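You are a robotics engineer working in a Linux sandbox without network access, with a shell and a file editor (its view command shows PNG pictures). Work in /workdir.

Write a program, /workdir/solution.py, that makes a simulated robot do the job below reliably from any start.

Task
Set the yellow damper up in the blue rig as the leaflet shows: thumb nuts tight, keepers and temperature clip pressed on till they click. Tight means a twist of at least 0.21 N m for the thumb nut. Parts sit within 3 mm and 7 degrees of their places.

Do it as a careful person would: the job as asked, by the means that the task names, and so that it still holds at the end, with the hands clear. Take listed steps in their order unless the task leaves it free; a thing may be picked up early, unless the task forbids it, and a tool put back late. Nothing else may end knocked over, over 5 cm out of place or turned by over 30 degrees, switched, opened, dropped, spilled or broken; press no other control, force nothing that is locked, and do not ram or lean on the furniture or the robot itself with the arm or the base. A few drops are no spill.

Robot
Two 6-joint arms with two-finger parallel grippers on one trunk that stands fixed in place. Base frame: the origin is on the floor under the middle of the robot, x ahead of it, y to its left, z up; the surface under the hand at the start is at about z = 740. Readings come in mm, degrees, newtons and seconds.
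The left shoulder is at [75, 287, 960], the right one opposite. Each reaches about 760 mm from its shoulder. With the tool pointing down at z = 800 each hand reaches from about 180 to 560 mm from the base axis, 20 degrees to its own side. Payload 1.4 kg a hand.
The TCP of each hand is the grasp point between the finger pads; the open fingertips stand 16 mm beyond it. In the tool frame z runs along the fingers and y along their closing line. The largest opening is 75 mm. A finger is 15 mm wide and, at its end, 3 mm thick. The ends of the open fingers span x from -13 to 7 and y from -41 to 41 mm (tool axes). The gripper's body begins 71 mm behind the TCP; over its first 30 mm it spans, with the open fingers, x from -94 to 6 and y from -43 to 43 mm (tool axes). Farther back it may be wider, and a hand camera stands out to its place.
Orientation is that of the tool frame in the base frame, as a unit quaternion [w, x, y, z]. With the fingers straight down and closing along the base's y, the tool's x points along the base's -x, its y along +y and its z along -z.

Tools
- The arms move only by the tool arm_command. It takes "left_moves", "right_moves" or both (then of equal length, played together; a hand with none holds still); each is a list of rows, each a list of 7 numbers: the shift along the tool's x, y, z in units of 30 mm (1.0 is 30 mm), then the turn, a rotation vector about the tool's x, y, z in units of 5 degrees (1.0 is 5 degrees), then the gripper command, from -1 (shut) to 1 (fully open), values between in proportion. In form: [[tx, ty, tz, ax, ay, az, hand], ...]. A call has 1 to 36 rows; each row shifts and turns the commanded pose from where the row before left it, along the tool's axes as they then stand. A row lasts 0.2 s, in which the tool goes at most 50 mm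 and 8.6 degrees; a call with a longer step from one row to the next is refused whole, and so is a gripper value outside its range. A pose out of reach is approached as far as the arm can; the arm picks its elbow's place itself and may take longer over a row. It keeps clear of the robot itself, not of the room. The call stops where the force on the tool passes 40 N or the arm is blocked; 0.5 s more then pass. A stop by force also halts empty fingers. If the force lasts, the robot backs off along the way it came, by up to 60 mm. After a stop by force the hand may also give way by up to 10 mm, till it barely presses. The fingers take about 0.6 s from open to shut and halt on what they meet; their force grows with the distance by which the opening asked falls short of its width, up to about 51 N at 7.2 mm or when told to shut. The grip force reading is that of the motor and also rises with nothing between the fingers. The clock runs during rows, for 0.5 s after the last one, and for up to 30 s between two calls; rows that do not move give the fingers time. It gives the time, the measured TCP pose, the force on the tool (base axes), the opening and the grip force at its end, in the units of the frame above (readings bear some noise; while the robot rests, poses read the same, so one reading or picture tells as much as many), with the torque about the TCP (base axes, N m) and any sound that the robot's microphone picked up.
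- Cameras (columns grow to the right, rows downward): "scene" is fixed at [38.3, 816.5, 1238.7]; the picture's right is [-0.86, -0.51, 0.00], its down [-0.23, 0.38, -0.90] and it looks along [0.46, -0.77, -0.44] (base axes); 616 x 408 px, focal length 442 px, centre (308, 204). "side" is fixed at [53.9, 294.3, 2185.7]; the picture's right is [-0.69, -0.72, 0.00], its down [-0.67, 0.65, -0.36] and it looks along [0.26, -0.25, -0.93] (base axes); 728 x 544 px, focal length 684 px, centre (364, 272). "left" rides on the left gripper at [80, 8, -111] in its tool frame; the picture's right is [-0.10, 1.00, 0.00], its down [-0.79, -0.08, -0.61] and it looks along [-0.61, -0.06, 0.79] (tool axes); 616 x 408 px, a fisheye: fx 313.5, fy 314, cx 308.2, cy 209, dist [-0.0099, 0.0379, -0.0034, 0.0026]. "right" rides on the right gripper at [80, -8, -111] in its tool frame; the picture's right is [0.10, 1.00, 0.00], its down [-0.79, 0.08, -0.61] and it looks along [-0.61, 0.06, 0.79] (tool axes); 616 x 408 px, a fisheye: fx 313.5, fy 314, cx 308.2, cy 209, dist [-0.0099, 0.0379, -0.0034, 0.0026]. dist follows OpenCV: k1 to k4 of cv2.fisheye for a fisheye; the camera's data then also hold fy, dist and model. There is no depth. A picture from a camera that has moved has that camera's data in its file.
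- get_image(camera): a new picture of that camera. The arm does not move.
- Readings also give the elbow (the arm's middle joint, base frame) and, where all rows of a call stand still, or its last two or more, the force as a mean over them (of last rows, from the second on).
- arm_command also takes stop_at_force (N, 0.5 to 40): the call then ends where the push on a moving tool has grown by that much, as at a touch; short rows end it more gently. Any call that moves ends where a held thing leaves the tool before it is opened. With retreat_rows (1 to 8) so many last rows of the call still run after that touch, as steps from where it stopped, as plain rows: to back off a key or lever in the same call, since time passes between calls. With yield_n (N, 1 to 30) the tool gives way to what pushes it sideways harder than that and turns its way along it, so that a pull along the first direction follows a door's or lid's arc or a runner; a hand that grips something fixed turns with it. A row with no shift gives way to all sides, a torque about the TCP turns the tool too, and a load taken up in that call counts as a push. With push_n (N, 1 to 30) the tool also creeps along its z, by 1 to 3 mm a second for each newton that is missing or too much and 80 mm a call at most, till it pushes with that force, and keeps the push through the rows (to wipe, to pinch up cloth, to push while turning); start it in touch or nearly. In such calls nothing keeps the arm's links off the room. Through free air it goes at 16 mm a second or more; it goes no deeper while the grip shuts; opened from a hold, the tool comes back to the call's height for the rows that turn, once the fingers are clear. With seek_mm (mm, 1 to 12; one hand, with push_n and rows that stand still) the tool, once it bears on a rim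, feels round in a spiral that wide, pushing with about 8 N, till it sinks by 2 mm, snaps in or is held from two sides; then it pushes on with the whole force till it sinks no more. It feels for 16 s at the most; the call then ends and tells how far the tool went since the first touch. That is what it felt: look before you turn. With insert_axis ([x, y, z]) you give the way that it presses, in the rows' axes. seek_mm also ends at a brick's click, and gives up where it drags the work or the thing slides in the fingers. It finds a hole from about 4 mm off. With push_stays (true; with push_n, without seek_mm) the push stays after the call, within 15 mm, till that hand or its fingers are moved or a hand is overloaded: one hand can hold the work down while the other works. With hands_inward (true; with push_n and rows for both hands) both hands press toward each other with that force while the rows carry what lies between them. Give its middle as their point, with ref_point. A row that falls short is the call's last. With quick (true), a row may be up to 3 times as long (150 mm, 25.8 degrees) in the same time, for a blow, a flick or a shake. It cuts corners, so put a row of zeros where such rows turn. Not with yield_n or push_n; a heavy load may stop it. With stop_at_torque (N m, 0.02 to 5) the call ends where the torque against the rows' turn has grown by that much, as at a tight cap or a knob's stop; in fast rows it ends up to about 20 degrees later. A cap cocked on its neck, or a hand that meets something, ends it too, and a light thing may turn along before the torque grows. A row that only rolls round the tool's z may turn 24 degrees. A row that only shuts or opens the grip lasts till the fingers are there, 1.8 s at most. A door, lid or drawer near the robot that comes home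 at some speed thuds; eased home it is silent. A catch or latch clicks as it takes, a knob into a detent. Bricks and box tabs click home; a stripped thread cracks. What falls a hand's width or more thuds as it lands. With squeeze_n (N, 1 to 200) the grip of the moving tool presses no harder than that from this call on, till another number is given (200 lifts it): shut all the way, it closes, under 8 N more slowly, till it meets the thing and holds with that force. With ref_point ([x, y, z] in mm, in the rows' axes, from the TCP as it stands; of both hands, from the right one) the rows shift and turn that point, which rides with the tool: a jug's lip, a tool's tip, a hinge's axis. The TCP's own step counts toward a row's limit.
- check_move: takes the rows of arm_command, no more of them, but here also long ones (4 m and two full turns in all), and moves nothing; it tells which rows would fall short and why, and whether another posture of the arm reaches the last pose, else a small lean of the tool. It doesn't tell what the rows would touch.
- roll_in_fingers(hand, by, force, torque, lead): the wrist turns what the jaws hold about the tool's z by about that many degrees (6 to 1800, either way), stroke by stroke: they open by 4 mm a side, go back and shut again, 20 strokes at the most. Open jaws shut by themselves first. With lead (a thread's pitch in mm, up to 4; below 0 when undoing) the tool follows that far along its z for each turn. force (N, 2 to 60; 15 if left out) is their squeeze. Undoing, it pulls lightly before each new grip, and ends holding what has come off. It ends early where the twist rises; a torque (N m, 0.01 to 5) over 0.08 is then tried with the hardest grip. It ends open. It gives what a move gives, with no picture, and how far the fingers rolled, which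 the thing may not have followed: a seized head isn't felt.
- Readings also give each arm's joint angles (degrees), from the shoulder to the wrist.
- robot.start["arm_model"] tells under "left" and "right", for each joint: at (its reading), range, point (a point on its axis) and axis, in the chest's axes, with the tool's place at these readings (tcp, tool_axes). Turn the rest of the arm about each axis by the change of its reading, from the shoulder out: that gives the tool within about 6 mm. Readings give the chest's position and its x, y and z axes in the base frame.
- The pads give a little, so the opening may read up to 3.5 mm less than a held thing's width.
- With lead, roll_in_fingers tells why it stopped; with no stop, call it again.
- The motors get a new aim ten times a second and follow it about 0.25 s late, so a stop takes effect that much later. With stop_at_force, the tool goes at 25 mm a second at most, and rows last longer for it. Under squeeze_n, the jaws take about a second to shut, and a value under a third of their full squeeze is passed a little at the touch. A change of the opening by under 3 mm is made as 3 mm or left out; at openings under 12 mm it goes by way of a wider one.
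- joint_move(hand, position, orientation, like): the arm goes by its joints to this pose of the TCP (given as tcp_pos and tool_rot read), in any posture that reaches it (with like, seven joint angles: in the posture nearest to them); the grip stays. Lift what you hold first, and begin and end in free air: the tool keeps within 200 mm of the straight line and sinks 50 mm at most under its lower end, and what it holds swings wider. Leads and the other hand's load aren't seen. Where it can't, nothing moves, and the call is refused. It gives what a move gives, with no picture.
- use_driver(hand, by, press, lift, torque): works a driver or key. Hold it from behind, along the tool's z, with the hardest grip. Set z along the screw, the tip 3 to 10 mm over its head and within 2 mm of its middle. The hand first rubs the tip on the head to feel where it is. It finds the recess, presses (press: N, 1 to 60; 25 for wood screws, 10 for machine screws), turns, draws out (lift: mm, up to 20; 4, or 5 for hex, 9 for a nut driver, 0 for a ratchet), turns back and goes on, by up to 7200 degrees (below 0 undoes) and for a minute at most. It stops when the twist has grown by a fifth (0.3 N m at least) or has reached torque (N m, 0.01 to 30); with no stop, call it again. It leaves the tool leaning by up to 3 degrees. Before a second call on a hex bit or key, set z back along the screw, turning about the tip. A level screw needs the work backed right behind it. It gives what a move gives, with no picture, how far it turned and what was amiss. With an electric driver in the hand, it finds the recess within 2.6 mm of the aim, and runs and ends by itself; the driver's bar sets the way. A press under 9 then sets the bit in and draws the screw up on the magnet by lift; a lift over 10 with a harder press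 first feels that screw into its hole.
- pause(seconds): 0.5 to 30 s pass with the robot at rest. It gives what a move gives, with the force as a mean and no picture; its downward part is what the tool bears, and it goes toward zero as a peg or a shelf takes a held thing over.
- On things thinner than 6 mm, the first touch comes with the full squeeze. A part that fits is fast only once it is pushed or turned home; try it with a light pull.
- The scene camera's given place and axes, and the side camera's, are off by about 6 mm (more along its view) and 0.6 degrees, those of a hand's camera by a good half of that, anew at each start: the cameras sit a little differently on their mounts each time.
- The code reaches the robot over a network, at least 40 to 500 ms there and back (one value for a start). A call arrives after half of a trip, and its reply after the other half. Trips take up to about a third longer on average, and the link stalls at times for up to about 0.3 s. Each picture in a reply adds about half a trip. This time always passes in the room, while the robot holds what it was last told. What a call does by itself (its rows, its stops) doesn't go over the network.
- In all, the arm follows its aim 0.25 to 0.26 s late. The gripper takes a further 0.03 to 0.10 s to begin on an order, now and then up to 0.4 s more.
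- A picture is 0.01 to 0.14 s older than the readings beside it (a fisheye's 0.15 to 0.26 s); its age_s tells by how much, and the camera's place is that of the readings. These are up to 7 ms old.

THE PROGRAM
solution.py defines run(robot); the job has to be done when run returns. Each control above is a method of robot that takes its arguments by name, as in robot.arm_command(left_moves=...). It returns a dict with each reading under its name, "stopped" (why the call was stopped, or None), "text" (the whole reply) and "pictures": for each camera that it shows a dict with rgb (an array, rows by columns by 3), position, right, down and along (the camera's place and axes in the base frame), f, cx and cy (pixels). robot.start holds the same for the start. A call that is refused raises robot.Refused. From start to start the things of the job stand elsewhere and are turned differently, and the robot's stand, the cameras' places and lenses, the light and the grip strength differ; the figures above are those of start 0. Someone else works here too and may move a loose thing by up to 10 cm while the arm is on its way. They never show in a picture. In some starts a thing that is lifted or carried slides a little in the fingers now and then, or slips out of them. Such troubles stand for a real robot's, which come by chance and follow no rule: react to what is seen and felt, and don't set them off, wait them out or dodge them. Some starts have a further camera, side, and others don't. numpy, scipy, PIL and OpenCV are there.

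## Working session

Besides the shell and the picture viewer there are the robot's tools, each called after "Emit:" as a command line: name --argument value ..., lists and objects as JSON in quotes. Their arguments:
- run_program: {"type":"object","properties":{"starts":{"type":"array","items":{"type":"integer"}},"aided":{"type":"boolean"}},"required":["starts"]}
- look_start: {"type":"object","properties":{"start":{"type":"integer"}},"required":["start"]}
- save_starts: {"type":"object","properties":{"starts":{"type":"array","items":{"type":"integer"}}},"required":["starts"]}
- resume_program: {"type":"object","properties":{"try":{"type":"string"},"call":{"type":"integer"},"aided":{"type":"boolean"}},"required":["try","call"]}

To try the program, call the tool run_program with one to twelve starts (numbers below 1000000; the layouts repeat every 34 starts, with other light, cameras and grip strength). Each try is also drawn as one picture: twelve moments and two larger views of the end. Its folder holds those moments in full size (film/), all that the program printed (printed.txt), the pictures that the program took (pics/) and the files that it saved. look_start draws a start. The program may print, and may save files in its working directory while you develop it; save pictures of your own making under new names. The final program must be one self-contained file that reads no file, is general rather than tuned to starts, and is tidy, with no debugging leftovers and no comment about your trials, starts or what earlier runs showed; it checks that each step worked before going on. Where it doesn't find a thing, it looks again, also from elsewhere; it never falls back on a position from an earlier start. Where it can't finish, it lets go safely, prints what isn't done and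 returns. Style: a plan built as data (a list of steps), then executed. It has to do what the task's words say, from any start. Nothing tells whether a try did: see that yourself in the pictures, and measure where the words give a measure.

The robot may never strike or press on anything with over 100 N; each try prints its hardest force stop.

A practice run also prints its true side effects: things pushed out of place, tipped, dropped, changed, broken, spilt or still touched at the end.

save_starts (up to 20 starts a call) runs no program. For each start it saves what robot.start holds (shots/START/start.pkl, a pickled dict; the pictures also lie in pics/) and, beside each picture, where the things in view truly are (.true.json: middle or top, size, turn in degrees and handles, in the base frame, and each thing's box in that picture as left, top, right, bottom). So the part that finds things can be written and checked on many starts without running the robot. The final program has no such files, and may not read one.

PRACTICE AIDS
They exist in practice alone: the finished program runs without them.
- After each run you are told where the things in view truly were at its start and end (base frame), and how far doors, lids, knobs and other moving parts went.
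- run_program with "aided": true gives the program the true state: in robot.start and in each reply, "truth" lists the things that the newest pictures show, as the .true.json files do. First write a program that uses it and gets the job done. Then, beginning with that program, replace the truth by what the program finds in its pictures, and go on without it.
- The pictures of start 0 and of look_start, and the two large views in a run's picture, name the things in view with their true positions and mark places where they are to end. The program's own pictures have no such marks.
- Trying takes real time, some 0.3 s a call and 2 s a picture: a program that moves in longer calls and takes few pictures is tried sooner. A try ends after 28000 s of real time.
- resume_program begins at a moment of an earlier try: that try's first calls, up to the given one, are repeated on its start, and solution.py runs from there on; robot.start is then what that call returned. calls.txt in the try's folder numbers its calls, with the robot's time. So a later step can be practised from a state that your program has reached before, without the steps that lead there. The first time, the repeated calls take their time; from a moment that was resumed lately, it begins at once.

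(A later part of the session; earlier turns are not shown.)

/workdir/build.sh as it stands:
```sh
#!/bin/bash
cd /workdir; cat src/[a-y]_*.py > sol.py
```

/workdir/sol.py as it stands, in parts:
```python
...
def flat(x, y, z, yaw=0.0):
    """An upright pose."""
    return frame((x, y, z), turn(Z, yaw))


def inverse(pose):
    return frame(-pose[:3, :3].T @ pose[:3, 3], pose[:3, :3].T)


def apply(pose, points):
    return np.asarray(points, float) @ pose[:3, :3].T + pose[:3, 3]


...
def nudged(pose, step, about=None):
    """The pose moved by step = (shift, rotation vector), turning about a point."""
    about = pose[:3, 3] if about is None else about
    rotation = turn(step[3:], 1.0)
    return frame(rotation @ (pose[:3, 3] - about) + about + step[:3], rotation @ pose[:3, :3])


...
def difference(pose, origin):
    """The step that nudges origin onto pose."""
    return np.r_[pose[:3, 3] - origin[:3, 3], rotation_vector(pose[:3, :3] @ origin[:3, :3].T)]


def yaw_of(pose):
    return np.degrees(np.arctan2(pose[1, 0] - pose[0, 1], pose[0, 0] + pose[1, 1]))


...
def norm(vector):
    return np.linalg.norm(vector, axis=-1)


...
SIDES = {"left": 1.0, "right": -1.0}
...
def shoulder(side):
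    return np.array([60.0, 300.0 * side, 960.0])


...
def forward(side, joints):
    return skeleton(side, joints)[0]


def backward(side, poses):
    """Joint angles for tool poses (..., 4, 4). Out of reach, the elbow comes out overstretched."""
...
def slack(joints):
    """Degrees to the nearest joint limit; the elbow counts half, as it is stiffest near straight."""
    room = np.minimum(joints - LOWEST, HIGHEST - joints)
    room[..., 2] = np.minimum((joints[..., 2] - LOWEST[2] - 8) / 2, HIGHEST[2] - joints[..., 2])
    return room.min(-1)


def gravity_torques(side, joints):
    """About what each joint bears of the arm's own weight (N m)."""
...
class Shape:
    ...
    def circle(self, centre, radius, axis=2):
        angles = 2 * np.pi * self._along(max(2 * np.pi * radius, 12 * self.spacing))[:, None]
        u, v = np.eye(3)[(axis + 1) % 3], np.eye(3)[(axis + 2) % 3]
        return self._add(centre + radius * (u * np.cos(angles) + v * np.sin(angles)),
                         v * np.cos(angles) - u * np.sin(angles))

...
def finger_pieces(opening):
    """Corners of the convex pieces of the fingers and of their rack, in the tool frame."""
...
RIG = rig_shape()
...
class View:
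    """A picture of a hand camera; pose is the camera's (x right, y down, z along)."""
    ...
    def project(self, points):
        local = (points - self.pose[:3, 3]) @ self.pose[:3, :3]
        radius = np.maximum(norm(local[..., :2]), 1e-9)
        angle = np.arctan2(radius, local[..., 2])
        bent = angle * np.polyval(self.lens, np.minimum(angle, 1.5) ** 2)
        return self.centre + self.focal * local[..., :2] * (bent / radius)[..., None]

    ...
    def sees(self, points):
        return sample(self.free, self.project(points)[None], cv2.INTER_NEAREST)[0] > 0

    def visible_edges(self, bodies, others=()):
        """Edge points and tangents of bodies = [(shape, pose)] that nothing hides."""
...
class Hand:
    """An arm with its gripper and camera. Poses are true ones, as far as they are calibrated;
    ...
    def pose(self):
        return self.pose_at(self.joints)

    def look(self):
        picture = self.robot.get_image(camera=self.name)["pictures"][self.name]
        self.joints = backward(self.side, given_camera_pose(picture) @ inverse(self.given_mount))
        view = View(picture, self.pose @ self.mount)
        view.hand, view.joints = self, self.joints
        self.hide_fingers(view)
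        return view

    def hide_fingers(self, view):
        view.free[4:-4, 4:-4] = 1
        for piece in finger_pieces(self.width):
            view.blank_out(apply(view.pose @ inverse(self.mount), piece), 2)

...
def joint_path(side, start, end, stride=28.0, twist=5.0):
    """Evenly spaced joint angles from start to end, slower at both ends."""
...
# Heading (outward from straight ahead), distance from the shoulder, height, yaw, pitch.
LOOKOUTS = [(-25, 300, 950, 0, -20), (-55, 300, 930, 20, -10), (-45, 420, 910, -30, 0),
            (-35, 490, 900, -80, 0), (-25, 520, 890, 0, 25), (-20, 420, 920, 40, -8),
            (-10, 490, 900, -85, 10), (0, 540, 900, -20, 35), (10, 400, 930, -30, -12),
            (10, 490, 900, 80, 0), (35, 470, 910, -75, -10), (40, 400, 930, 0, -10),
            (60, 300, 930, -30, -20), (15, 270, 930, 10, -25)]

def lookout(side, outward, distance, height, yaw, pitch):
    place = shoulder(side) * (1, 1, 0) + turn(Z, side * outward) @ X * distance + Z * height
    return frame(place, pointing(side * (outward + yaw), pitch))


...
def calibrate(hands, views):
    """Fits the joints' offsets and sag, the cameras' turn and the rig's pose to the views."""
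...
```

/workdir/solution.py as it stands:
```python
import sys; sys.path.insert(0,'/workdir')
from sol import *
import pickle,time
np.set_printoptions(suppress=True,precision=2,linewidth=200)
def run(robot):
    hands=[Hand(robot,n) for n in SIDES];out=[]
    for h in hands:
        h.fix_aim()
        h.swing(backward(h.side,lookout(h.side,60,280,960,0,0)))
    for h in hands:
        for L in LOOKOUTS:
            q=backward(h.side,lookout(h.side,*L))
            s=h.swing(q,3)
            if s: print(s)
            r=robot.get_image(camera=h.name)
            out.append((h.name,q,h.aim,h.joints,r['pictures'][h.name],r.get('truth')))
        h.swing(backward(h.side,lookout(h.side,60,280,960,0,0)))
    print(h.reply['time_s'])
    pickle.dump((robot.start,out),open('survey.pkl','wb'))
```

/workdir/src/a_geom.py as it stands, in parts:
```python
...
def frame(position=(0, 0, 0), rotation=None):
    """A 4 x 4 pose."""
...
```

```bash
cd /workdir; cat > opt_look.py <<'E'
from sol import *
import pickle
np.set_printoptions(suppress=True,precision=2,linewidth=200)
st=pickle.load(open('shots/0/start.pkl','rb'))
class R: start=st
H=[Hand(R,n) for n in SIDES]
rng=np.random.default_rng(1)
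gx,gy=np.meshgrid(np.arange(190,790,25.),np.arange(-560,670,25.),indexing='ij')
G=np.stack([gx,gy,gx*0+750],-1).reshape(-1,3)
G=G[np.minimum(norm(G[:,:2]-(60,300)),norm(G[:,:2]-(60,-300)))<735]
rigs=[flat(450,0,740),flat(520,90,740),flat(610,0,740),flat(610,190,740),flat(450,190,740)]
base=[]
for h in H:
    v=View(st['pictures'][h.name],h.mount);h.hide_fingers(v);base.append(v)
spread=np.array([2,2,2,2,2,2,0.001,0.1,0.2,0.4,0.6,1.0,0.5,0.3,0.5,0.4,0.4,0.4])
def jac(h,q,mount):
    J=[];t=gravity_torques(h.side,q);p0=forward(h.side,q)@mount
    for i in range(18):
        x=np.zeros(18);x[i]=spread[i]*.01
        J.append(difference(forward(h.side,q+x[:6]+x[6:12]*t)@(nudged(mount,x[12:],np.zeros(3)) if mount is not I else mount),p0)*100)
    return np.array(J).T
I=np.eye(4)
def ev(L):
    cov=[];inf=[]
    for h,v in zip(H,base):
        q=backward(h.side,lookout(h.side,*L));v.pose=forward(h.side,q)@h.mount;eye=v.pose[:3,3]
        d=norm(G-eye);c=(eye[2]-750)/d
        cov.append(v.sees(G)*np.minimum((330/d)**2*c,1)*(c>.5))
        J=jac(h,q,h.mount);row=[]
        for r in rigs:
            P=apply(r,RIG.points[::4]);T=RIG.tangents[::4];k=v.sees(P);P=P[k];T=T[k]
            if k.sum()<25: row.append(np.zeros((21,21)));continue
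            n=np.cross(P-eye,T);n=n/norm(n)[:,None]*(313/norm(P-eye))[:,None]
            A=np.c_[n,np.radians(np.cross(P-eye,n))];Hh=A.T@A*.5
            W=np.linalg.inv(np.linalg.inv(Hh+1e-4*np.eye(6))+np.diag([.6,.6,.6,.12,.12,.12])**2)
            e=eye-r[:3,3];Jr=np.array([[30,0,0,0,0,0],[0,30,0,0,0,0],np.r_[np.radians(5)*np.cross(Z,e),0,0,5]]).T
            JJ=np.c_[J,Jr];row.append(JJ.T@W@JJ)
        inf.append(row)
    return np.array(cov),np.array(inf)
def rnd():
    while True:
        L=(rng.integers(-12,16)*5,rng.integers(24,60)*10,rng.integers(88,97)*10,rng.integers(-9,10)*10,rng.integers(-6,9)*5)
        T=lookout(1,*L)
        q=backward(1,T)
        pts=apply(T,np.vstack(finger_pieces(75)+[np.array([[-94,43,-71],[-94,-43,-71],[100,0,-100.]])]))
        if slack(q)>6 and (pts[:,0]<610+.55*(pts[:,2]-753)-15).all() and T[1,3]>-20 and pts[:,0].min()>130: return L
C=[rnd() for _ in range(900)];E=[ev(L) for L in C]
work=[[jac(h,backward(h.side,lookout(h.side,*L)),I) for L in [(-40,500,800,0,20),(-20,480,800,-70,0),(0,620,760,0,35),(40,300,760,0,0),(-40,300,760,60,0),(30,480,760,-40,10),(-30,400,770,0,-35)]] for h in H]
def cost(idx,show=False):
    cv=sum(E[i][0].sum(0) for i in idx);inf=sum(E[i][1] for i in idx)
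    c1=np.mean(np.exp(-cv*1.2))
    vs=[]
    for a in range(2):
        for r in range(len(rigs)):
            S=np.linalg.inv(inf[a,r]+np.eye(21))[:18,:18]
            vs.append(np.mean([(np.diag(J@S@J.T)*[.1,.1,1,9,9,2]).sum() for J in work[a]]))
    if show: print('cover',c1,np.percentile(cv,[0,2,10,50]),'var',np.array(vs))
    return c1*30+np.mean(vs)
idx=list(range(13))
for rep in range(2):
    for k in range(len(idx)):
        idx[k]=min(range(len(C)),key=lambda i:cost(idx[:k]+[i]+idx[k+1:]) if i not in idx[:k]+idx[k+1:] else 1e9)
    cost(idx,True)
print(sorted(tuple(int(a) for a in C[i]) for i in idx))
E
time OMP_NUM_THREADS=1 python opt_look.py
```

```text
cover 0.028171212316318802 [1.02 1.44 2.14 3.66] var [23.19 22.79 20.46 21.58 24.66 23.27 20.99 20.44 18.76 20.89]
cover 0.027084310211287495 [1.1  1.65 2.13 3.65] var [23.08 22.73 20.49 21.63 24.69 23.08 20.93 20.46 18.65 20.69]
[(-55, 370, 880, -70, -25), (-35, 540, 950, 0, 30), (-25, 470, 880, 90, -20), (-10, 490, 890, -60, 15), (5, 240, 880, 10, -25), (5, 500, 930, -10, 20), (10, 400, 880, 70, -25), (15, 370, 960, 10, 10), (15, 450, 900, 70, 5), (20, 240, 950, -20, -5), (20, 520, 900, -50, 25), (30, 370, 950, -60, 15), (35, 390, 920, 60, 0)]
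real	0m24.727s
user	0m24.545s
sys	0m0.052s
```

```bash
cd /workdir; sed -i 's/Jr=np.array(\[\[30,0,0,0,0,0\],\[0,30,0,0,0,0\],np.r_\[np.radians(5)\*np.cross(Z,e),0,0,5\]\]).T/Jr=np.array([[3,0,0,0,0,0],[0,2,0,0,0,0],np.r_[np.radians(.3)*np.cross(Z,e),0,0,.3]]).T/; s/c1\*30+/c1*20+/' opt_look.py; OMP_NUM_THREADS=1 python opt_look.py
```

```text
cover 0.033134438694248626 [0.78 1.35 2.04 3.44] var [1.6  1.41 1.4  1.26 1.46 1.64 1.52 1.39 1.7  1.93]
cover 0.03801592284779932 [0.75 1.32 1.97 3.25] var [1.41 1.24 1.22 1.16 1.29 1.39 1.36 1.22 1.58 1.7 ]
[(-40, 320, 880, 90, 40), (-35, 450, 920, 80, -5), (-30, 410, 890, -20, -5), (-30, 430, 900, -80, -15), (-20, 590, 880, -20, 40), (5, 240, 880, 10, -25), (10, 290, 950, 50, 10), (10, 400, 880, 70, -25), (10, 500, 950, -10, 20), (20, 520, 900, -50, 25), (25, 430, 890, 60, -5), (25, 440, 960, 30, 10), (30, 240, 940, -50, 15)]
```

```bash
cd /workdir; python - <<'E'
s=open('src/g_calibrate.py').read()
a=s.index('LOOKOUTS = ');b=s.index('def lookout')
s=s[:a]+'''LOOKOUTS = [(30, 240, 940, -50, 15), (5, 240, 885, 10, -22), (-30, 410, 895, -20, -5),
            (-30, 430, 900, -80, -15), (-20, 590, 890, -20, 40), (20, 520, 900, -50, 25),
            (10, 500, 950, -10, 20), (25, 440, 960, 30, 10), (25, 430, 895, 60, -5),
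            (10, 400, 890, 70, -25), (-35, 450, 920, 80, -5), (-40, 320, 890, 90, 40),
            (10, 290, 950, 50, 10)]
PARKING = (65, 280, 960, 0, 0)


'''+s[b:]
open('src/g_calibrate.py','w').write(s)
E
./build.sh; python - <<'E'
from sol import *
Ls=[PARKING]+LOOKOUTS+[PARKING]
Q=[backward(1,lookout(1,*L)) for L in Ls]
pts=np.vstack(finger_pieces(75)+[np.array([[-94,43,-71],[-94,-43,-71],[100,20,-90.],[100,-20,-90.]])])
for a,b in zip(Q,Q[1:]):
    p=joint_path(1,a,b);P=np.array([apply(T,pts) for T in forward(1,p)])
    print(len(p),slack(b).round(1),P[...,2].min().round(),P[...,0].min().round(),(P[...,0]-.55*(P[...,2]-753)).max().round(),P[...,1].min().round())
E
sed -i 's/lookout(h.side,60,280,960,0,0)/lookout(h.side,*PARKING)/' solution.py
```

```text
21 29.6 922.0 116.0 198.0 345.0
14 14.2 866.0 150.0 331.0 262.0
17 7.6 866.0 240.0 412.0 -9.0
16 11.3 876.0 342.0 402.0 -32.0
23 18.0 848.0 348.0 583.0 -32.0
18 12.5 871.0 427.0 592.0 51.0
10 11.8 884.0 424.0 506.0 322.0
15 10.2 932.0 377.0 463.0 325.0
10 10.8 877.0 378.0 423.0 379.0
8 6.4 871.0 386.0 440.0 314.0
16 6.5 872.0 350.0 464.0 -37.0
13 11.4 871.0 203.0 399.0 -57.0
13 25.0 873.0 208.0 312.0 -16.0
13 16.0 932.0 116.0 285.0 249.0
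```

Emit:
run_program --starts '[0,3,12,19,22,27]' --aided true

```text
start 0: the program ran to its end; ended at 133 s after 58 calls; force stops 0; side effects: none; picture: runs/008_start0/film.png
truly, at the start (base frame, mm): load cell middle [594.0, 312.0, 775.0], turned -65.0 degrees; crosshead block middle [373.0, -368.0, 775.0], turned 142.0 degrees; test damper middle [298.0, -68.0, 758.0], turned -89.0 degrees; eye spacer middle [378.0, 448.0, 746.0], turned 140.0 degrees; eye bush middle [646.0, 138.0, 753.0], turned 30.0 degrees; eye washer middle [413.0, 335.0, 760.0], turned -57.0 degrees; load weight middle [560.0, -331.0, 747.0], turned 106.0 degrees; eye spacer middle [398.0, -213.0, 746.0], turned -94.0 degrees; eye bush middle [413.0, -89.0, 753.0], turned -24.0 degrees; eye washer middle [446.0, 285.0, 760.0], turned -57.0 degrees; load weight middle [468.0, -519.0, 747.0], turned 161.0 degrees; stroke sensor middle [350.0, -67.0, 748.0], turned -88.0 degrees; load saddle middle [723.0, -280.0, 762.0], turned 171.0 degrees; thumb nut middle [474.0, 434.0, 748.0], turned 126.0 degrees; sensor keeper middle [339.0, 119.0, 747.0], turned -66.0 degrees; thumb nut middle [629.0, -270.0, 748.0], turned 53.0 degrees
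truly, at the end (base frame, mm): load cell middle [594.0, 312.0, 775.0], turned -65.0 degrees; crosshead block middle [373.0, -368.0, 775.0], turned 142.0 degrees; test damper middle [298.0, -68.0, 758.0], turned -89.0 degrees; eye spacer middle [378.0, 448.0, 746.0], turned 140.0 degrees; eye bush middle [646.0, 138.0, 753.0], turned 30.0 degrees; eye washer middle [413.0, 335.0, 760.0], turned -57.0 degrees; load weight middle [560.0, -331.0, 747.0], turned 106.0 degrees; eye spacer middle [398.0, -213.0, 746.0], turned -94.0 degrees; eye bush middle [413.0, -89.0, 753.0], turned -24.0 degrees; eye washer middle [446.0, 285.0, 760.0], turned -57.0 degrees; load weight middle [468.0, -519.0, 747.0], turned 161.0 degrees; stroke sensor middle [350.0, -67.0, 748.0], turned -88.0 degrees; load saddle middle [723.0, -280.0, 762.0], turned 171.0 degrees; thumb nut middle [474.0, 434.0, 748.0], turned 126.0 degrees; sensor keeper middle [339.0, 119.0, 747.0], turned -66.0 degrees; thumb nut middle [629.0, -270.0, 748.0], turned 53.0 degrees
133.1

start 3: the program ran to its end; ended at 152 s after 58 calls; force stops 0; side effects: none; picture: runs/008_start3/film.png
truly, at the start (base frame, mm): load cell middle [613.0, 519.0, 775.0], turned 141.0 degrees; crosshead block middle [599.0, -228.0, 775.0], turned -57.0 degrees; test damper middle [221.0, 187.0, 758.0], turned -92.0 degrees; eye spacer middle [273.0, 405.0, 746.0], turned -61.0 degrees; eye bush middle [210.0, 473.0, 753.0], turned 127.0 degrees; eye washer middle [430.0, 537.0, 760.0], turned -100.0 degrees; load weight middle [390.0, -275.0, 747.0], turned -82.0 degrees; eye spacer middle [239.0, -30.0, 746.0], turned -97.0 degrees; eye bush middle [335.0, -2.0, 753.0], turned -54.0 degrees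; eye washer middle [420.0, 478.0, 760.0], turned -100.0 degrees; load weight middle [459.0, -142.0, 747.0], turned -12.0 degrees; stroke sensor middle [291.0, 195.0, 748.0], turned -99.0 degrees; load saddle middle [599.0, -103.0, 762.0], turned -62.0 degrees; thumb nut middle [333.0, 477.0, 748.0], turned -49.0 degrees; sensor keeper middle [292.0, 543.0, 747.0], turned 107.0 degrees; thumb nut middle [335.0, -147.0, 748.0], turned 122.0 degrees
truly, at the end (base frame, mm): load cell middle [613.0, 519.0, 775.0], turned 141.0 degrees; crosshead block middle [599.0, -228.0, 775.0], turned -57.0 degrees; test damper middle [221.0, 187.0, 758.0], turned -92.0 degrees; eye spacer middle [273.0, 405.0, 746.0], turned -61.0 degrees; eye bush middle [210.0, 473.0, 753.0], turned 127.0 degrees; eye washer middle [430.0, 537.0, 760.0], turned -100.0 degrees; load weight middle [390.0, -275.0, 747.0], turned -82.0 degrees; eye spacer middle [239.0, -30.0, 746.0], turned -97.0 degrees; eye bush middle [335.0, -2.0, 753.0], turned -54.0 degrees; eye washer middle [420.0, 478.0, 760.0], turned -100.0 degrees; load weight middle [459.0, -142.0, 747.0], turned -12.0 degrees; stroke sensor middle [291.0, 195.0, 748.0], turned -99.0 degrees; load saddle middle [599.0, -103.0, 762.0], turned -62.0 degrees; thumb nut middle [333.0, 477.0, 748.0], turned -49.0 degrees; sensor keeper middle [292.0, 543.0, 747.0], turned 107.0 degrees; thumb nut middle [335.0, -147.0, 748.0], turned 122.0 degrees
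152.3

start 12: the program ran to its end; ended at 146 s after 58 calls; force stops 0; side effects: none; picture: runs/008_start12/film.png
truly, at the start (base frame, mm): load cell middle [701.0, 452.0, 775.0], turned -147.0 degrees; crosshead block middle [781.0, -282.0, 775.0], turned -41.0 degrees; test damper middle [385.0, 137.0, 758.0], turned 75.0 degrees; eye spacer middle [739.0, 308.0, 746.0], turned -110.0 degrees; eye bush middle [446.0, 318.0, 753.0], turned 57.0 degrees; eye washer middle [549.0, 433.0, 760.0], turned -110.0 degrees; load weight middle [410.0, -317.0, 747.0], turned 117.0 degrees; eye spacer middle [493.0, -148.0, 746.0], turned 4.0 degrees; eye bush middle [425.0, -193.0, 753.0], turned 126.0 degrees; eye washer middle [529.0, 376.0, 760.0], turned -110.0 degrees; load weight middle [554.0, -264.0, 747.0], turned -150.0 degrees; stroke sensor middle [466.0, 80.0, 748.0], turned -92.0 degrees; load saddle middle [384.0, -76.0, 762.0], turned 112.0 degrees; thumb nut middle [512.0, 228.0, 748.0], turned -42.0 degrees; sensor keeper middle [397.0, 318.0, 747.0], turned -57.0 degrees; thumb nut middle [477.0, -81.0, 748.0], turned 153.0 degrees
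truly, at the end (base frame, mm): load cell middle [701.0, 452.0, 775.0], turned -147.0 degrees; crosshead block middle [781.0, -282.0, 775.0], turned -41.0 degrees; test damper middle [385.0, 137.0, 758.0], turned 75.0 degrees; eye spacer middle [739.0, 308.0, 746.0], turned -110.0 degrees; eye bush middle [446.0, 318.0, 753.0], turned 57.0 degrees; eye washer middle [549.0, 433.0, 760.0], turned -110.0 degrees; load weight middle [410.0, -317.0, 747.0], turned 117.0 degrees; eye spacer middle [493.0, -148.0, 746.0], turned 4.0 degrees; eye bush middle [425.0, -193.0, 753.0], turned 126.0 degrees; eye washer middle [529.0, 376.0, 760.0], turned -110.0 degrees; load weight middle [554.0, -264.0, 747.0], turned -150.0 degrees; stroke sensor middle [466.0, 80.0, 748.0], turned -92.0 degrees; load saddle middle [384.0, -76.0, 762.0], turned 112.0 degrees; thumb nut middle [512.0, 228.0, 748.0], turned -42.0 degrees; sensor keeper middle [397.0, 318.0, 747.0], turned -57.0 degrees; thumb nut middle [477.0, -81.0, 748.0], turned 153.0 degrees
145.9

start 19: the program ran to its end; ended at 136 s after 58 calls; force stops 0; side effects: none; picture: runs/008_start19/film.png
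truly, at the start (base frame, mm): load cell middle [674.0, 429.0, 775.0], turned 55.0 degrees; crosshead block middle [462.0, -273.0, 775.0], turned 151.0 degrees; test damper middle [343.0, 135.0, 758.0], turned -85.0 degrees; eye spacer middle [408.0, 291.0, 746.0], turned -169.0 degrees; eye bush middle [701.0, 511.0, 753.0], turned -94.0 degrees; eye washer middle [548.0, 523.0, 760.0], turned -73.0 degrees; load weight middle [607.0, -216.0, 747.0], turned -168.0 degrees; eye spacer middle [406.0, 144.0, 746.0], turned -172.0 degrees; eye bush middle [308.0, -84.0, 753.0], turned 122.0 degrees; eye washer middle [565.0, 466.0, 760.0], turned -73.0 degrees; load weight middle [459.0, -177.0, 747.0], turned 97.0 degrees; stroke sensor middle [586.0, 228.0, 748.0], turned -88.0 degrees; load saddle middle [611.0, -62.0, 762.0], turned -173.0 degrees; thumb nut middle [381.0, 350.0, 748.0], turned 158.0 degrees; sensor keeper middle [367.0, 483.0, 747.0], turned 69.0 degrees; thumb nut middle [327.0, -218.0, 748.0], turned -105.0 degrees
truly, at the end (base frame, mm): load cell middle [674.0, 429.0, 775.0], turned 55.0 degrees; crosshead block middle [462.0, -273.0, 775.0], turned 151.0 degrees; test damper middle [343.0, 135.0, 758.0], turned -85.0 degrees; eye spacer middle [408.0, 291.0, 746.0], turned -169.0 degrees; eye bush middle [701.0, 511.0, 753.0], turned -94.0 degrees; eye washer middle [548.0, 523.0, 760.0], turned -73.0 degrees; load weight middle [607.0, -216.0, 747.0], turned -168.0 degrees; eye spacer middle [406.0, 144.0, 746.0], turned -172.0 degrees; eye bush middle [308.0, -84.0, 753.0], turned 122.0 degrees; eye washer middle [565.0, 466.0, 760.0], turned -73.0 degrees; load weight middle [459.0, -177.0, 747.0], turned 97.0 degrees; stroke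 sensor middle [586.0, 228.0, 748.0], turned -88.0 degrees; load saddle middle [611.0, -62.0, 762.0], turned -173.0 degrees; thumb nut middle [381.0, 350.0, 748.0], turned 158.0 degrees; sensor keeper middle [367.0, 483.0, 747.0], turned 69.0 degrees; thumb nut middle [327.0, -218.0, 748.0], turned -105.0 degrees
136.1

start 22: the program ran to its end; ended at 141 s after 58 calls; force stops 0; side effects: none; picture: runs/008_start22/film.png
truly, at the start (base frame, mm): load cell middle [383.0, 231.0, 775.0], turned -88.0 degrees; crosshead block middle [614.0, -297.0, 775.0], turned 17.0 degrees; test damper middle [301.0, 39.0, 758.0], turned -89.0 degrees; eye spacer middle [618.0, 202.0, 746.0], turned -143.0 degrees; eye bush middle [623.0, 74.0, 753.0], turned 170.0 degrees; eye washer middle [375.0, 419.0, 760.0], turned -67.0 degrees; load weight middle [357.0, -382.0, 747.0], turned 37.0 degrees; eye spacer middle [371.0, -166.0, 746.0], turned -133.0 degrees; eye bush middle [475.0, -252.0, 753.0], turned 67.0 degrees; eye washer middle [399.0, 364.0, 760.0], turned -67.0 degrees; load weight middle [471.0, -350.0, 747.0], turned 35.0 degrees; stroke sensor middle [350.0, 23.0, 748.0], turned 87.0 degrees; load saddle middle [367.0, -248.0, 762.0], turned -87.0 degrees; thumb nut middle [452.0, 542.0, 748.0], turned 62.0 degrees; sensor keeper middle [416.0, 95.0, 747.0], turned -75.0 degrees; thumb nut middle [615.0, -166.0, 748.0], turned -160.0 degrees
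truly, at the end (base frame, mm): load cell middle [383.0, 231.0, 775.0], turned -88.0 degrees; crosshead block middle [614.0, -297.0, 775.0], turned 17.0 degrees; test damper middle [301.0, 39.0, 758.0], turned -89.0 degrees; eye spacer middle [618.0, 202.0, 746.0], turned -143.0 degrees; eye bush middle [623.0, 74.0, 753.0], turned 170.0 degrees; eye washer middle [375.0, 419.0, 760.0], turned -67.0 degrees; load weight middle [357.0, -382.0, 747.0], turned 37.0 degrees; eye spacer middle [371.0, -166.0, 746.0], turned -133.0 degrees; eye bush middle [475.0, -252.0, 753.0], turned 67.0 degrees; eye washer middle [399.0, 364.0, 760.0], turned -67.0 degrees; load weight middle [471.0, -350.0, 747.0], turned 35.0 degrees; stroke sensor middle [350.0, 23.0, 748.0], turned 87.0 degrees; load saddle middle [367.0, -248.0, 762.0], turned -87.0 degrees; thumb nut middle [452.0, 542.0, 748.0], turned 62.0 degrees; sensor keeper middle [416.0, 95.0, 747.0], turned -75.0 degrees; thumb nut middle [615.0, -166.0, 748.0], turned -160.0 degrees
141.0

start 27: the program ran to its end; ended at 152 s after 58 calls; force stops 0; side effects: none; picture: runs/008_start27/film.png
truly, at the start (base frame, mm): load cell middle [610.0, 401.0, 775.0], turned -112.0 degrees; crosshead block middle [503.0, -235.0, 775.0], turned 89.0 degrees; test damper middle [265.0, 98.0, 758.0], turned -85.0 degrees; eye spacer middle [592.0, 301.0, 746.0], turned -148.0 degrees; eye bush middle [282.0, 396.0, 753.0], turned 102.0 degrees; eye washer middle [395.0, 471.0, 760.0], turned -110.0 degrees; load weight middle [341.0, -400.0, 747.0], turned 61.0 degrees; eye spacer middle [581.0, -179.0, 746.0], turned -130.0 degrees; eye bush middle [585.0, -42.0, 753.0], turned -53.0 degrees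; eye washer middle [374.0, 415.0, 760.0], turned -110.0 degrees; load weight middle [312.0, -95.0, 747.0], turned -164.0 degrees; stroke sensor middle [333.0, 66.0, 748.0], turned -98.0 degrees; load saddle middle [482.0, -385.0, 762.0], turned -127.0 degrees; thumb nut middle [298.0, 482.0, 748.0], turned -7.0 degrees; sensor keeper middle [327.0, 320.0, 747.0], turned -139.0 degrees; thumb nut middle [263.0, -177.0, 748.0], turned -69.0 degrees
truly, at the end (base frame, mm): load cell middle [610.0, 401.0, 775.0], turned -112.0 degrees; crosshead block middle [503.0, -235.0, 775.0], turned 89.0 degrees; test damper middle [265.0, 98.0, 758.0], turned -85.0 degrees; eye spacer middle [592.0, 301.0, 746.0], turned -148.0 degrees; eye bush middle [282.0, 396.0, 753.0], turned 102.0 degrees; eye washer middle [395.0, 471.0, 760.0], turned -110.0 degrees; load weight middle [341.0, -400.0, 747.0], turned 61.0 degrees; eye spacer middle [581.0, -179.0, 746.0], turned -130.0 degrees; eye bush middle [585.0, -42.0, 753.0], turned -53.0 degrees; eye washer middle [374.0, 415.0, 760.0], turned -110.0 degrees; load weight middle [312.0, -95.0, 747.0], turned -164.0 degrees; stroke sensor middle [333.0, 66.0, 748.0], turned -98.0 degrees; load saddle middle [482.0, -385.0, 762.0], turned -127.0 degrees; thumb nut middle [298.0, 482.0, 748.0], turned -7.0 degrees; sensor keeper middle [327.0, 320.0, 747.0], turned -139.0 degrees; thumb nut middle [263.0, -177.0, 748.0], turned -69.0 degrees
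151.3
```

```bash
cd /workdir; cat > off.py <<'E'
from sol import *
import pickle,time,glob,json,sys
np.set_printoptions(suppress=True,precision=2,linewidth=200)
class Fake:
    def __init__(s,start): s.start=start
    def get_image(s,camera): return {'pictures':{camera:s.next}}
def load(d):
    st,out=pickle.load(open(d+'/survey.pkl','rb'))
    rb=Fake(st);hands={n:Hand(rb,n) for n in SIDES};views=[]
    for o in out:
        rb.next=o[4];views.append(hands[o[0]].look())
    return st,list(hands.values()),views,out
def truth(s):
    T={}
    for f in glob.glob(f'shots/{s%34}/pics/*.true.json'):
        for t in json.load(open(f))['things']: T[(t['name'],tuple(t['centre']))]=t
    return list(T.values())
def draw(v,bodies,k=2,col=(0,255,0),others=(),im=None):
    if im is None: im=cv2.resize(v.rgb[...,::-1].copy(),None,fx=k,fy=k,interpolation=cv2.INTER_CUBIC)
    P,_=v.visible_edges(bodies,others)
    for u in v.project(P): cv2.circle(im,tuple(((u+.5)*k*16-8).astype(int)),10,col,-1,cv2.LINE_AA,4)
    return im
def grid(ims,cols,out='v/a.png'):
    ims=list(ims)
    while len(ims)%cols: ims.append(ims[0]*0)
    cv2.imwrite(out,np.vstack([np.hstack(ims[i:i+cols]) for i in range(0,len(ims),cols)]))
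E
cat > t0.py <<'E'
from off import *
for d in sorted(glob.glob('runs/008*')):
    st,hands,views,out=load(d);t=time.process_time()
    rig=calibrate(hands,views);u,sg,m=calibrate.last
    print(d,'t %.1f'%(time.process_time()-t),rig[:2,3],yaw_of(rig).round(2),len(sg),'rms',np.sqrt((m[:6*len(sg)]**2).mean()).round(2))
    for h in hands: print('  ',h.offsets,h.sag,difference(h.mount,h.given_mount))
    e=np.array([difference(seen@inverse(v.pose)@rig@pivot,found@pivot) for v,seen,found,pivot,w in sg]);print('   res',np.sqrt((e**2).mean(0)))
ims=[]
for v in views[:12]:
    im=draw(v,[(RIG,rig)],1);im[v.free==0]=im[v.free==0]//2+(0,0,60);ims.append(im)
grid(ims,3)
E
OMP_NUM_THREADS=1 python t0.py
```

```text
runs/008_start0 t 3.5 [524.59  -8.1 ] 1.55 22 rms 1.22
   [-1.35 -0.74  0.48 -1.5   1.7   1.14] [0.   0.03 0.11 0.53 0.69 0.6 ] [-1.57  4.76  5.26  0.22 -0.36  0.35]
   [ 1.29 -0.57 -0.56 -4.15 -0.7   0.21] [0.   0.05 0.11 0.56 0.52 0.6 ] [ 1.41 -2.66  0.45 -0.03 -0.72 -0.72]
   res [1.66 1.11 1.21 0.18 0.38 0.15]
runs/008_start12 t 4.0 [608.05  75.12] -0.36 24 rms 1.47
   [ 0.1  -0.36 -0.13  0.77 -0.59 -3.29] [ 0.    0.03  0.05  0.41 -0.04  0.6 ] [ 0.91 -1.48 -2.22 -0.   -0.36 -0.21]
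   [-0.44  0.1  -0.36  1.73  0.14  0.26] [0.   0.01 0.12 0.52 0.17 0.6 ] [-2.57  0.52  4.64  0.16 -0.26 -0.24]
   res [2.05 1.64 1.86 0.31 0.48 0.16]
runs/008_start19 t 3.8 [510.99 115.04] -1.65 22 rms 1.51
   [ 1.04 -0.56  0.31 -0.86 -1.56 -2.21] [0.   0.05 0.   0.62 0.84 0.6 ] [ 5.32 -0.91 -1.6  -0.2  -0.3   0.24]
   [-2.78 -0.09  1.02  2.57 -1.56  4.17] [0.   0.04 0.01 0.78 0.09 0.6 ] [-5.82 -0.66  7.45 -0.05 -0.34  0.18]
   res [1.88 1.57 1.5  0.29 0.45 0.18]
runs/008_start22 t 3.3 [508.98  82.46] 0.74 22 rms 1.25
   [-1.77 -0.1   0.63  1.26 -2.76 -1.53] [0.   0.01 0.01 0.76 0.81 0.6 ] [-1.21 -2.67  1.2  -0.4  -0.07 -0.43]
   [ 0.65 -0.18  0.1  -0.47  0.12 -0.38] [0.   0.01 0.11 0.56 0.43 0.6 ] [ 1.55  3.71  3.57  0.43 -0.33  0.24]
   res [1.43 1.07 1.25 0.26 0.31 0.18]
runs/008_start27 t 3.4 [458.24  62.9 ] -2.1 21 rms 1.2
   [ 2.47 -0.41  0.25 -1.39  1.19  0.42] [0.   0.02 0.05 0.66 0.68 0.6 ] [ 3.02  3.11 -3.88  0.48 -0.49  0.09]
   [-1.73 -0.43  0.76  3.05  0.96 -1.79] [0.   0.02 0.17 0.75 0.55 0.6 ] [ 3.3  -6.14 -3.41  0.16 -0.13 -0.76]
   res [1.84 1.21 1.12 0.26 0.39 0.15]
runs/008_start3 t 3.0 [458.82 187.78] 1.12 21 rms 1.2
   [-0.61 -0.65  0.99  0.47  1.81 -1.59] [0.   0.05 0.02 0.75 0.65 0.6 ] [-1.84  2.6   4.89 -0.09 -0.57  0.02]
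   [ 1.08 -0.34 -0.08 -1.66 -0.24 -0.19] [0.   0.03 0.11 0.59 0.54 0.6 ] [-3.49 -2.02  2.99  0.41 -0.39 -0.31]
   res [1.79 1.42 1.15 0.27 0.37 0.17]
```

View /workdir/v/a.png

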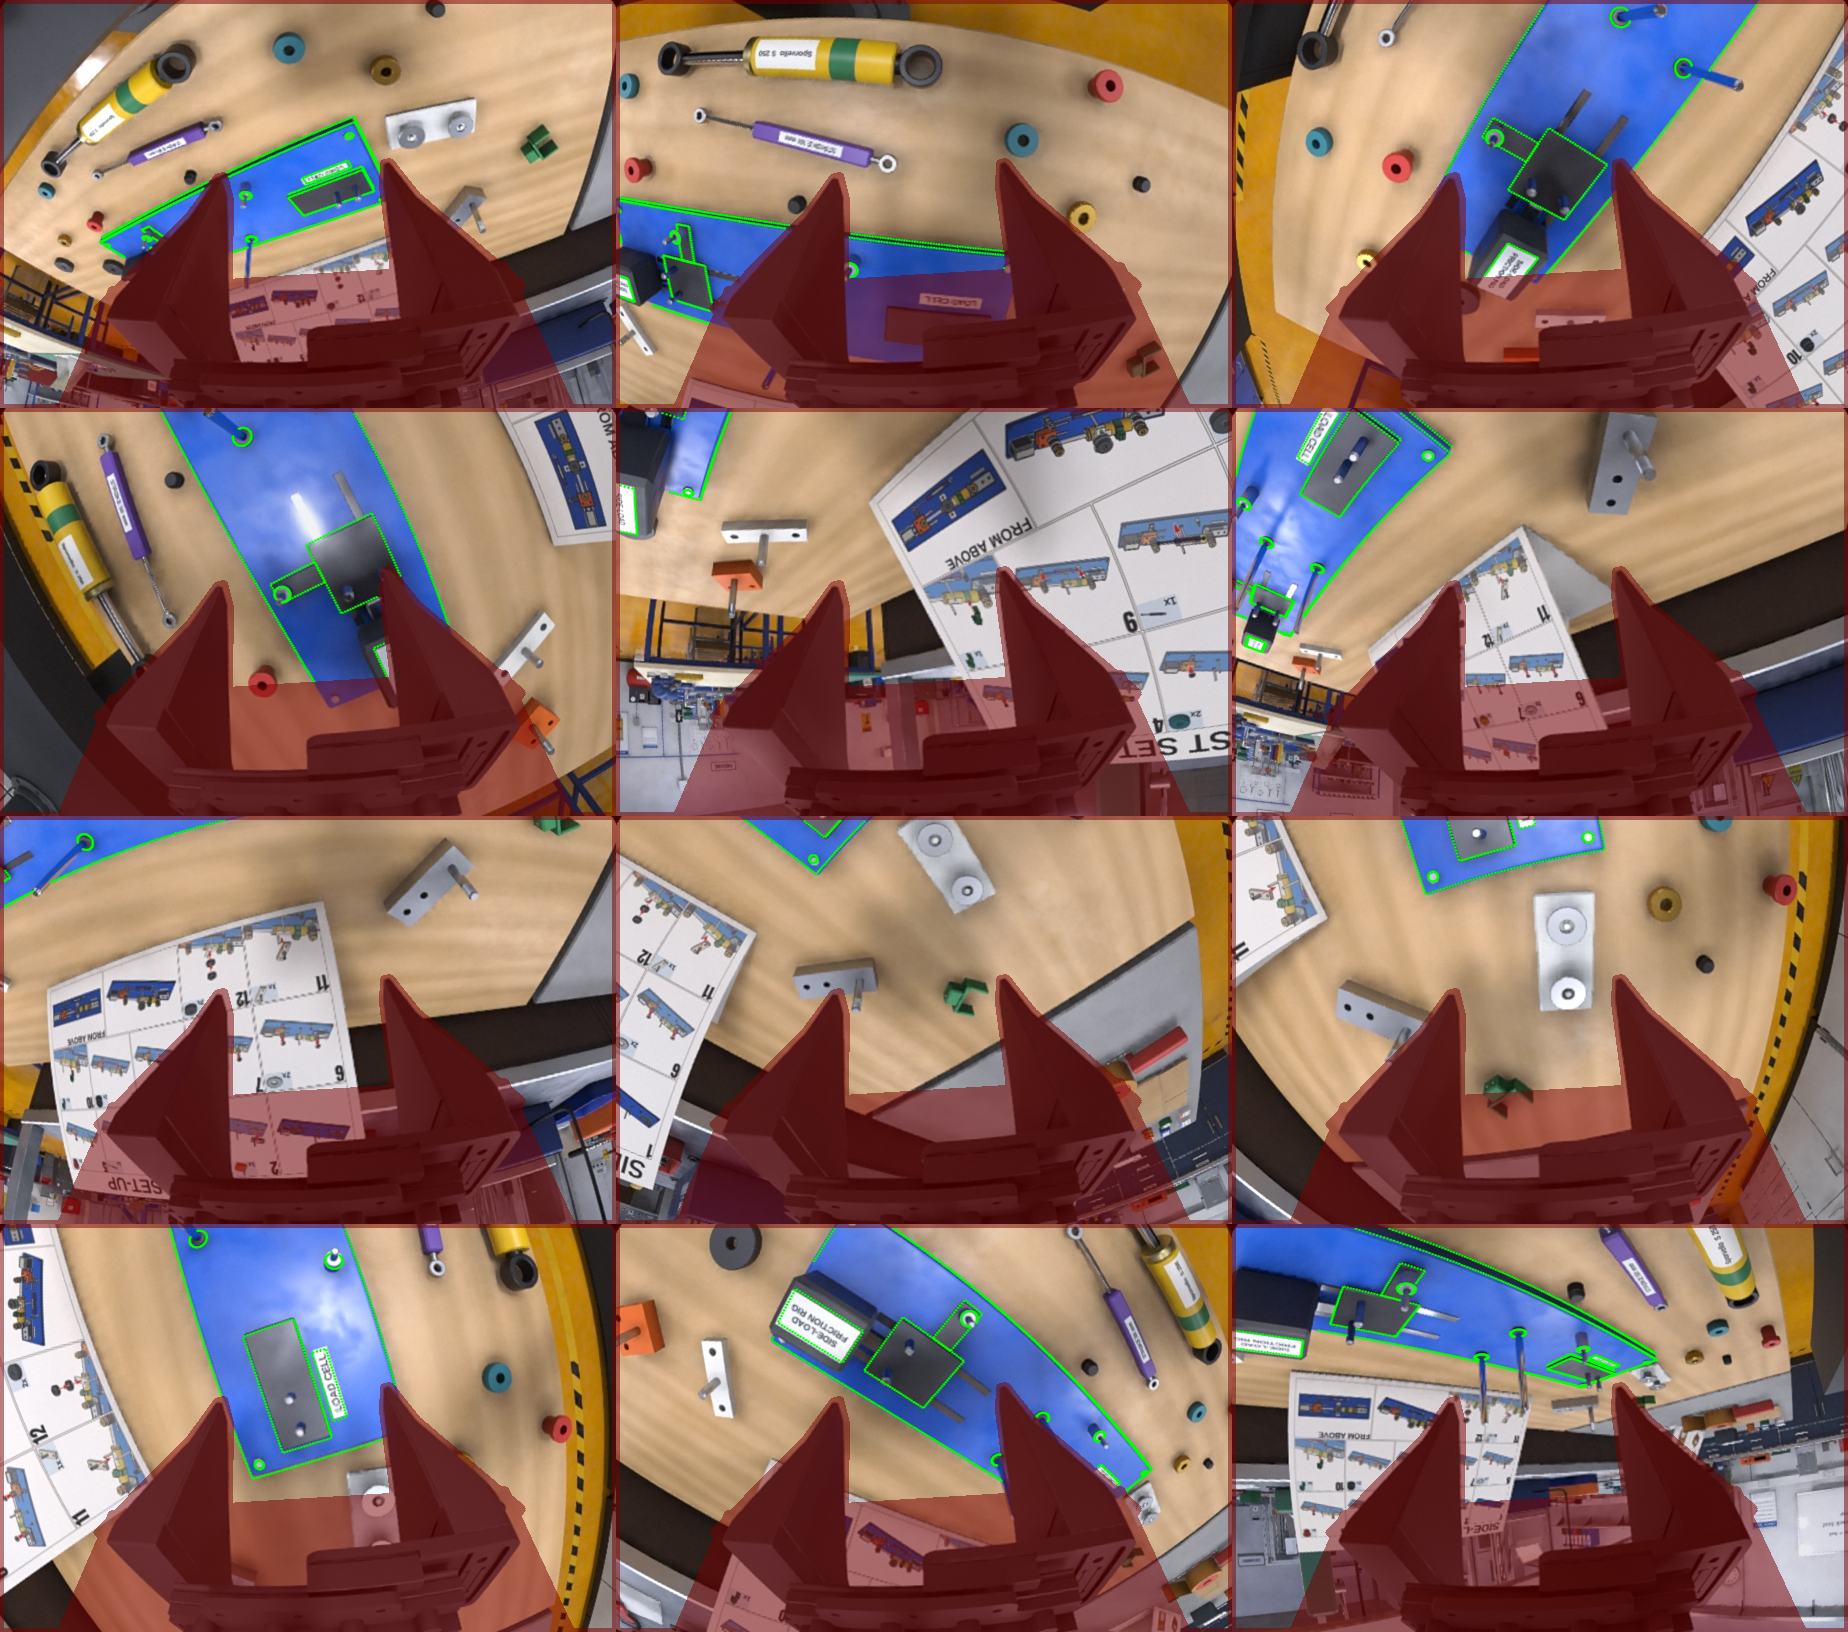

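```bash
cd /workdir; cat > c2.py <<'E'
from off import *
D=[]
for d in sorted(glob.glob('runs/008*')):
    st,hands,views,out=load(d)
    rig=calibrate(hands,views);u,sg,m=calibrate.last
    rec=[]
    for v,seen,found,pivot,w in sg:
        i=views.index(v);o=out[i]
        rec.append(dict(h=v.hand.name,side=v.hand.side,q=v.joints,q0=o[3],aim=o[2],want=o[1],prev=out[i-1][3] if i%13 else backward(v.hand.side,lookout(v.hand.side,*PARKING)),rel=inverse(found)@seen,w=w,age=o[4]['age_s'],i=i))
    D.append((d,rig,{h.name:h.mount for h in hands},rec))
    print(d,'creep',np.abs([r['q']-r['q0'] for r in rec]).mean(0),'track',np.sqrt(np.mean(np.square([r['q']-r['want'] for r in rec]),0)))
pickle.dump(D,open('v/cal.pkl','wb'))
E
OMP_NUM_THREADS=1 python c2.py
cat > c3.py <<'E'
from off import *
D=pickle.load(open('v/cal.pkl','rb'))
def fit(d,terms,verbose=False):
    name,rig0,mounts,rec=d
    Q={h:np.array([r['q'] for r in rec if r['h']==h]) for h in SIDES}
    R={h:[r for r in rec if r['h']==h] for h in SIDES}
    B={}
    for h,s in SIDES.items():
        q=Q[h];t=gravity_torques(s,q);dr=np.sign(q-np.array([r['prev'] for r in R[h]]));lag=np.array([r['aim'] for r in R[h]])-q
        B[h]=dict(off=q*0+2,sag=t*.6,lash=np.tanh(t/.05)*.4,dir=dr*.3,gain=np.radians(q-q.mean(0))*1.0,lag=lag*.3,s1=np.sin(np.radians(q))*.7,c1=np.cos(np.radians(q))*.7,s2=np.sin(2*np.radians(q))*.4,c2=np.cos(2*np.radians(q))*.4)
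    T=[t for t in terms if t in B['left']];n=6*len(T)+6+6
    def errs(x):
        rig=rig0@flat(*(x[:2]*30),x[3]*(3 if 'z' in terms else 0),x[2]*3);out=[]
        for k,(h,s) in enumerate(SIDES.items()):
            y=x[4+k*n:4+(k+1)*n].reshape(-1,6)
            P=forward(s,Q[h]+sum(B[h][t]*y[i] for i,t in enumerate(T)))@nudged(mounts[h],y[-1]*[.5,.3,.5,.4,.4,.4],np.zeros(3))
            if 'base' in terms: P=nudged(frame(),y[-2]*[3,3,3,.5,.5,.5],shoulder(s))@P
            out+=[difference(p,rig@r['rel']) for p,r in zip(P,R[h])]
        return np.array(out)
    W=np.array([r['w'] for h in SIDES for r in R[h]])
    def res(x): return np.r_[np.einsum('nij,nj->ni',W,errs(x)).ravel(),x]
    r=least_squares(res,np.zeros(4+2*n),max_nfev=5)
    ev=r.cost+.5*np.linalg.slogdet(r.jac.T@r.jac)[1]
    if verbose:
        print(name,r.x[:4]*[30,30,3,3])
        for k,h in enumerate(SIDES):
            y=r.x[4+k*n:4+(k+1)*n].reshape(-1,6);print('  ',h,*[(t,y[i]) for i,t in enumerate(T) if t!='off'])
    return r.cost,ev
if __name__=='__main__':
  for terms in (['off','sag'],['off','sag','z'],['off','sag','base'],['off','sag','lash'],['off','sag','dir'],['off','sag','lag'],['off','sag','gain'],['off','sag','s1','c1'],['off','sag','s2','c2']):
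    print(terms,np.array([fit(d,terms) for d in D]).T.round())
E
OMP_NUM_THREADS=1 python c3.py
```

```text
runs/008_start0 creep [0.07 0.23 0.4  0.23 0.05 0.12] track [0.13 0.42 0.6  0.33 0.17 0.24]
runs/008_start12 creep [0.08 0.15 0.25 0.15 0.05 0.09] track [0.21 0.31 0.63 0.34 0.2  0.23]
runs/008_start19 creep [0.05 0.2  0.37 0.24 0.06 0.07] track [0.11 0.38 0.63 0.37 0.17 0.22]
runs/008_start22 creep [0.05 0.24 0.42 0.25 0.07 0.07] track [0.17 0.37 0.74 0.44 0.27 0.27]
runs/008_start27 creep [0.07 0.18 0.3  0.17 0.07 0.11] track [0.23 0.39 0.65 0.38 0.21 0.27]
runs/008_start3 creep [0.06 0.18 0.29 0.16 0.06 0.1 ] track [0.17 0.44 0.63 0.48 0.2  0.14]
['off', 'sag'] [[127. 230. 222. 133. 116. 117.]
 [218. 320. 311. 223. 205. 205.]]
['off', 'sag', 'z'] [[118. 224. 214. 119. 113. 100.]
 [210. 314. 303. 210. 203. 189.]]
['off', 'sag', 'base'] [[ 88. 100.  98.  69.  67.  66.]
 [189. 200. 197. 169. 166. 164.]]
['off', 'sag', 'lash'] [[116. 223. 183. 120. 108. 110.]
 [214. 320. 279. 217. 204. 205.]]
['off', 'sag', 'dir'] [[ 64. 151. 116.  69.  71.  64.]
 [181. 269. 231. 186. 186. 177.]]
['off', 'sag', 'lag'] [[ 70. 152. 117.  74.  72.  75.]
 [183. 265. 228. 186. 183. 183.]]
['off', 'sag', 'gain'] [[110. 221. 181. 116.  99. 100.]
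 [221. 332. 291. 227. 209. 208.]]
['off', 'sag', 's1', 'c1'] [[ 96. 209. 173. 111.  96.  93.]
 [210. 324. 286. 225. 208. 204.]]
['off', 'sag', 's2', 'c2'] [[ 94. 207. 163. 110.  95.  88.]
 [212. 325. 278. 228. 211. 202.]]
```

```bash
cd /workdir; sed -i "s/^            y=r.x\[4+k\*n:4+(k+1)\*n\].reshape(-1,6);print.*/            y=r.x[4+k*n:4+(k+1)*n].reshape(-1,6);print('  ',h,*[x for i,t in enumerate(T) if t!='off' for x in (t,y[i])],'base',y[-2]*[3,3,3,.5,.5,.5])/" c3.py; cat > c4.py <<'E'
from c3 import *
for terms in (['off','sag','base','dir'],['off','sag','base','lag'],['off','sag','base','dir','lash'],['off','sag','base','dir','s1','c1'],['off','sag','base','dir','s2','c2']):
    print(terms,np.array([fit(d,terms) for d in D]).T.round().tolist())
for d in D: fit(d,['off','sag','base','dir'],True)
E
OMP_NUM_THREADS=1 python c4.py
```

```text
['off', 'sag', 'base', 'dir'] [[39.0, 41.0, 41.0, 30.0, 28.0, 25.0], [166.0, 168.0, 165.0, 156.0, 152.0, 148.0]]
['off', 'sag', 'base', 'lag'] [[46.0, 47.0, 44.0, 32.0, 31.0, 34.0], [169.0, 169.0, 164.0, 153.0, 151.0, 151.0]]
['off', 'sag', 'base', 'dir', 'lash'] [[36.0, 39.0, 38.0, 24.0, 25.0, 23.0], [169.0, 172.0, 168.0, 156.0, 155.0, 151.0]]
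['off', 'sag', 'base', 'dir', 's1', 'c1'] [[27.0, 37.0, 32.0, 25.0, 22.0, 22.0], [175.0, 185.0, 176.0, 172.0, 167.0, 164.0]]
['off', 'sag', 'base', 'dir', 's2', 'c2'] [[26.0, 35.0, 30.0, 24.0, 21.0, 21.0], [176.0, 187.0, 177.0, 174.0, 169.0, 166.0]]
runs/008_start0 [ 1.37 -1.43 -0.19  0.  ]
   left sag [-0.    0.05  0.2   0.64  1.22  0.  ] dir [-0.57 -0.24 -0.18 -0.28 -0.21 -0.25] base [ 0.55  0.04 -2.54 -0.01 -0.48  0.06]
   right sag [-0.    0.1   0.15  0.49  1.13  0.  ] dir [-0.58 -0.1  -0.3  -0.34 -0.33 -0.22] base [-0.56 -0.03 -7.67  0.03 -0.55  0.07]
runs/008_start12 [ 3.51  0.11 -0.01 -0.  ]
   left sag [ 0.    0.07 -0.07  0.85  0.8   0.  ] dir [-0.55 -0.26 -0.12 -0.29 -0.32 -0.21] base [-0.17 -1.84 -4.44  0.03 -1.27 -0.  ]
   right sag [-0.    0.03  0.31  0.58  0.56  0.  ] dir [-0.55 -0.22 -0.03 -0.08 -0.24 -0.18] base [ 0.14  1.84 -2.03  0.07 -0.87 -0.03]
runs/008_start19 [ 2.86  1.17  0.05 -0.  ]
   left sag [0.   0.07 0.03 0.79 1.27 0.  ] dir [-0.64 -0.26 -0.2  -0.27 -0.28 -0.33] base [-0.63  1.83 -4.04  0.08 -0.72 -0.07]
   right sag [-0.    0.01  0.21  1.01  0.31 -0.  ] dir [-0.44 -0.25 -0.11 -0.07 -0.04 -0.28] base [ 0.6  -1.84 -3.35 -0.36 -0.78 -0.14]
runs/008_start22 [ 2.15 -0.52 -0.09  0.  ]
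   left sag [ 0.    0.04 -0.1   1.15  1.4  -0.  ] dir [-0.55 -0.24 -0.06 -0.23 -0.2  -0.23] base [ 0.36 -1.08 -5.61  0.15 -0.6   0.1 ]
   right sag [-0.    0.02  0.32  0.57  0.67 -0.  ] dir [-0.41 -0.15 -0.1  -0.14 -0.05 -0.21] base [-0.38  1.08 -4.39 -0.12 -0.43  0.03]
runs/008_start27 [ 2.1   1.42  0.19 -0.  ]
   left sag [ 0.    0.08 -0.13  1.12  1.46  0.  ] dir [-0.48 -0.33 -0.19 -0.37 -0.26 -0.29] base [-0.67 -2.11 -3.91 -0.1  -0.63 -0.12]
   right sag [ 0.    0.05  0.26  1.14  0.68 -0.  ] dir [-0.56 -0.24  0.06  0.08 -0.21 -0.3 ] base [ 0.65  2.1  -3.49 -0.09 -0.63 -0.1 ]
runs/008_start3 [ 2.86 -1.5  -0.08 -0.  ]
   left sag [ 0.    0.1  -0.15  1.13  1.06 -0.  ] dir [-0.53 -0.33 -0.1  -0.24 -0.4  -0.3 ] base [ 0.32 -1.35 -6.2  -0.05 -0.79  0.03]
   right sag [-0.    0.05  0.25  0.47  0.41  0.  ] dir [-0.46 -0.13 -0.05 -0.35 -0.01 -0.21] base [-0.35  1.37 -3.65 -0.26 -0.37  0.05]
```

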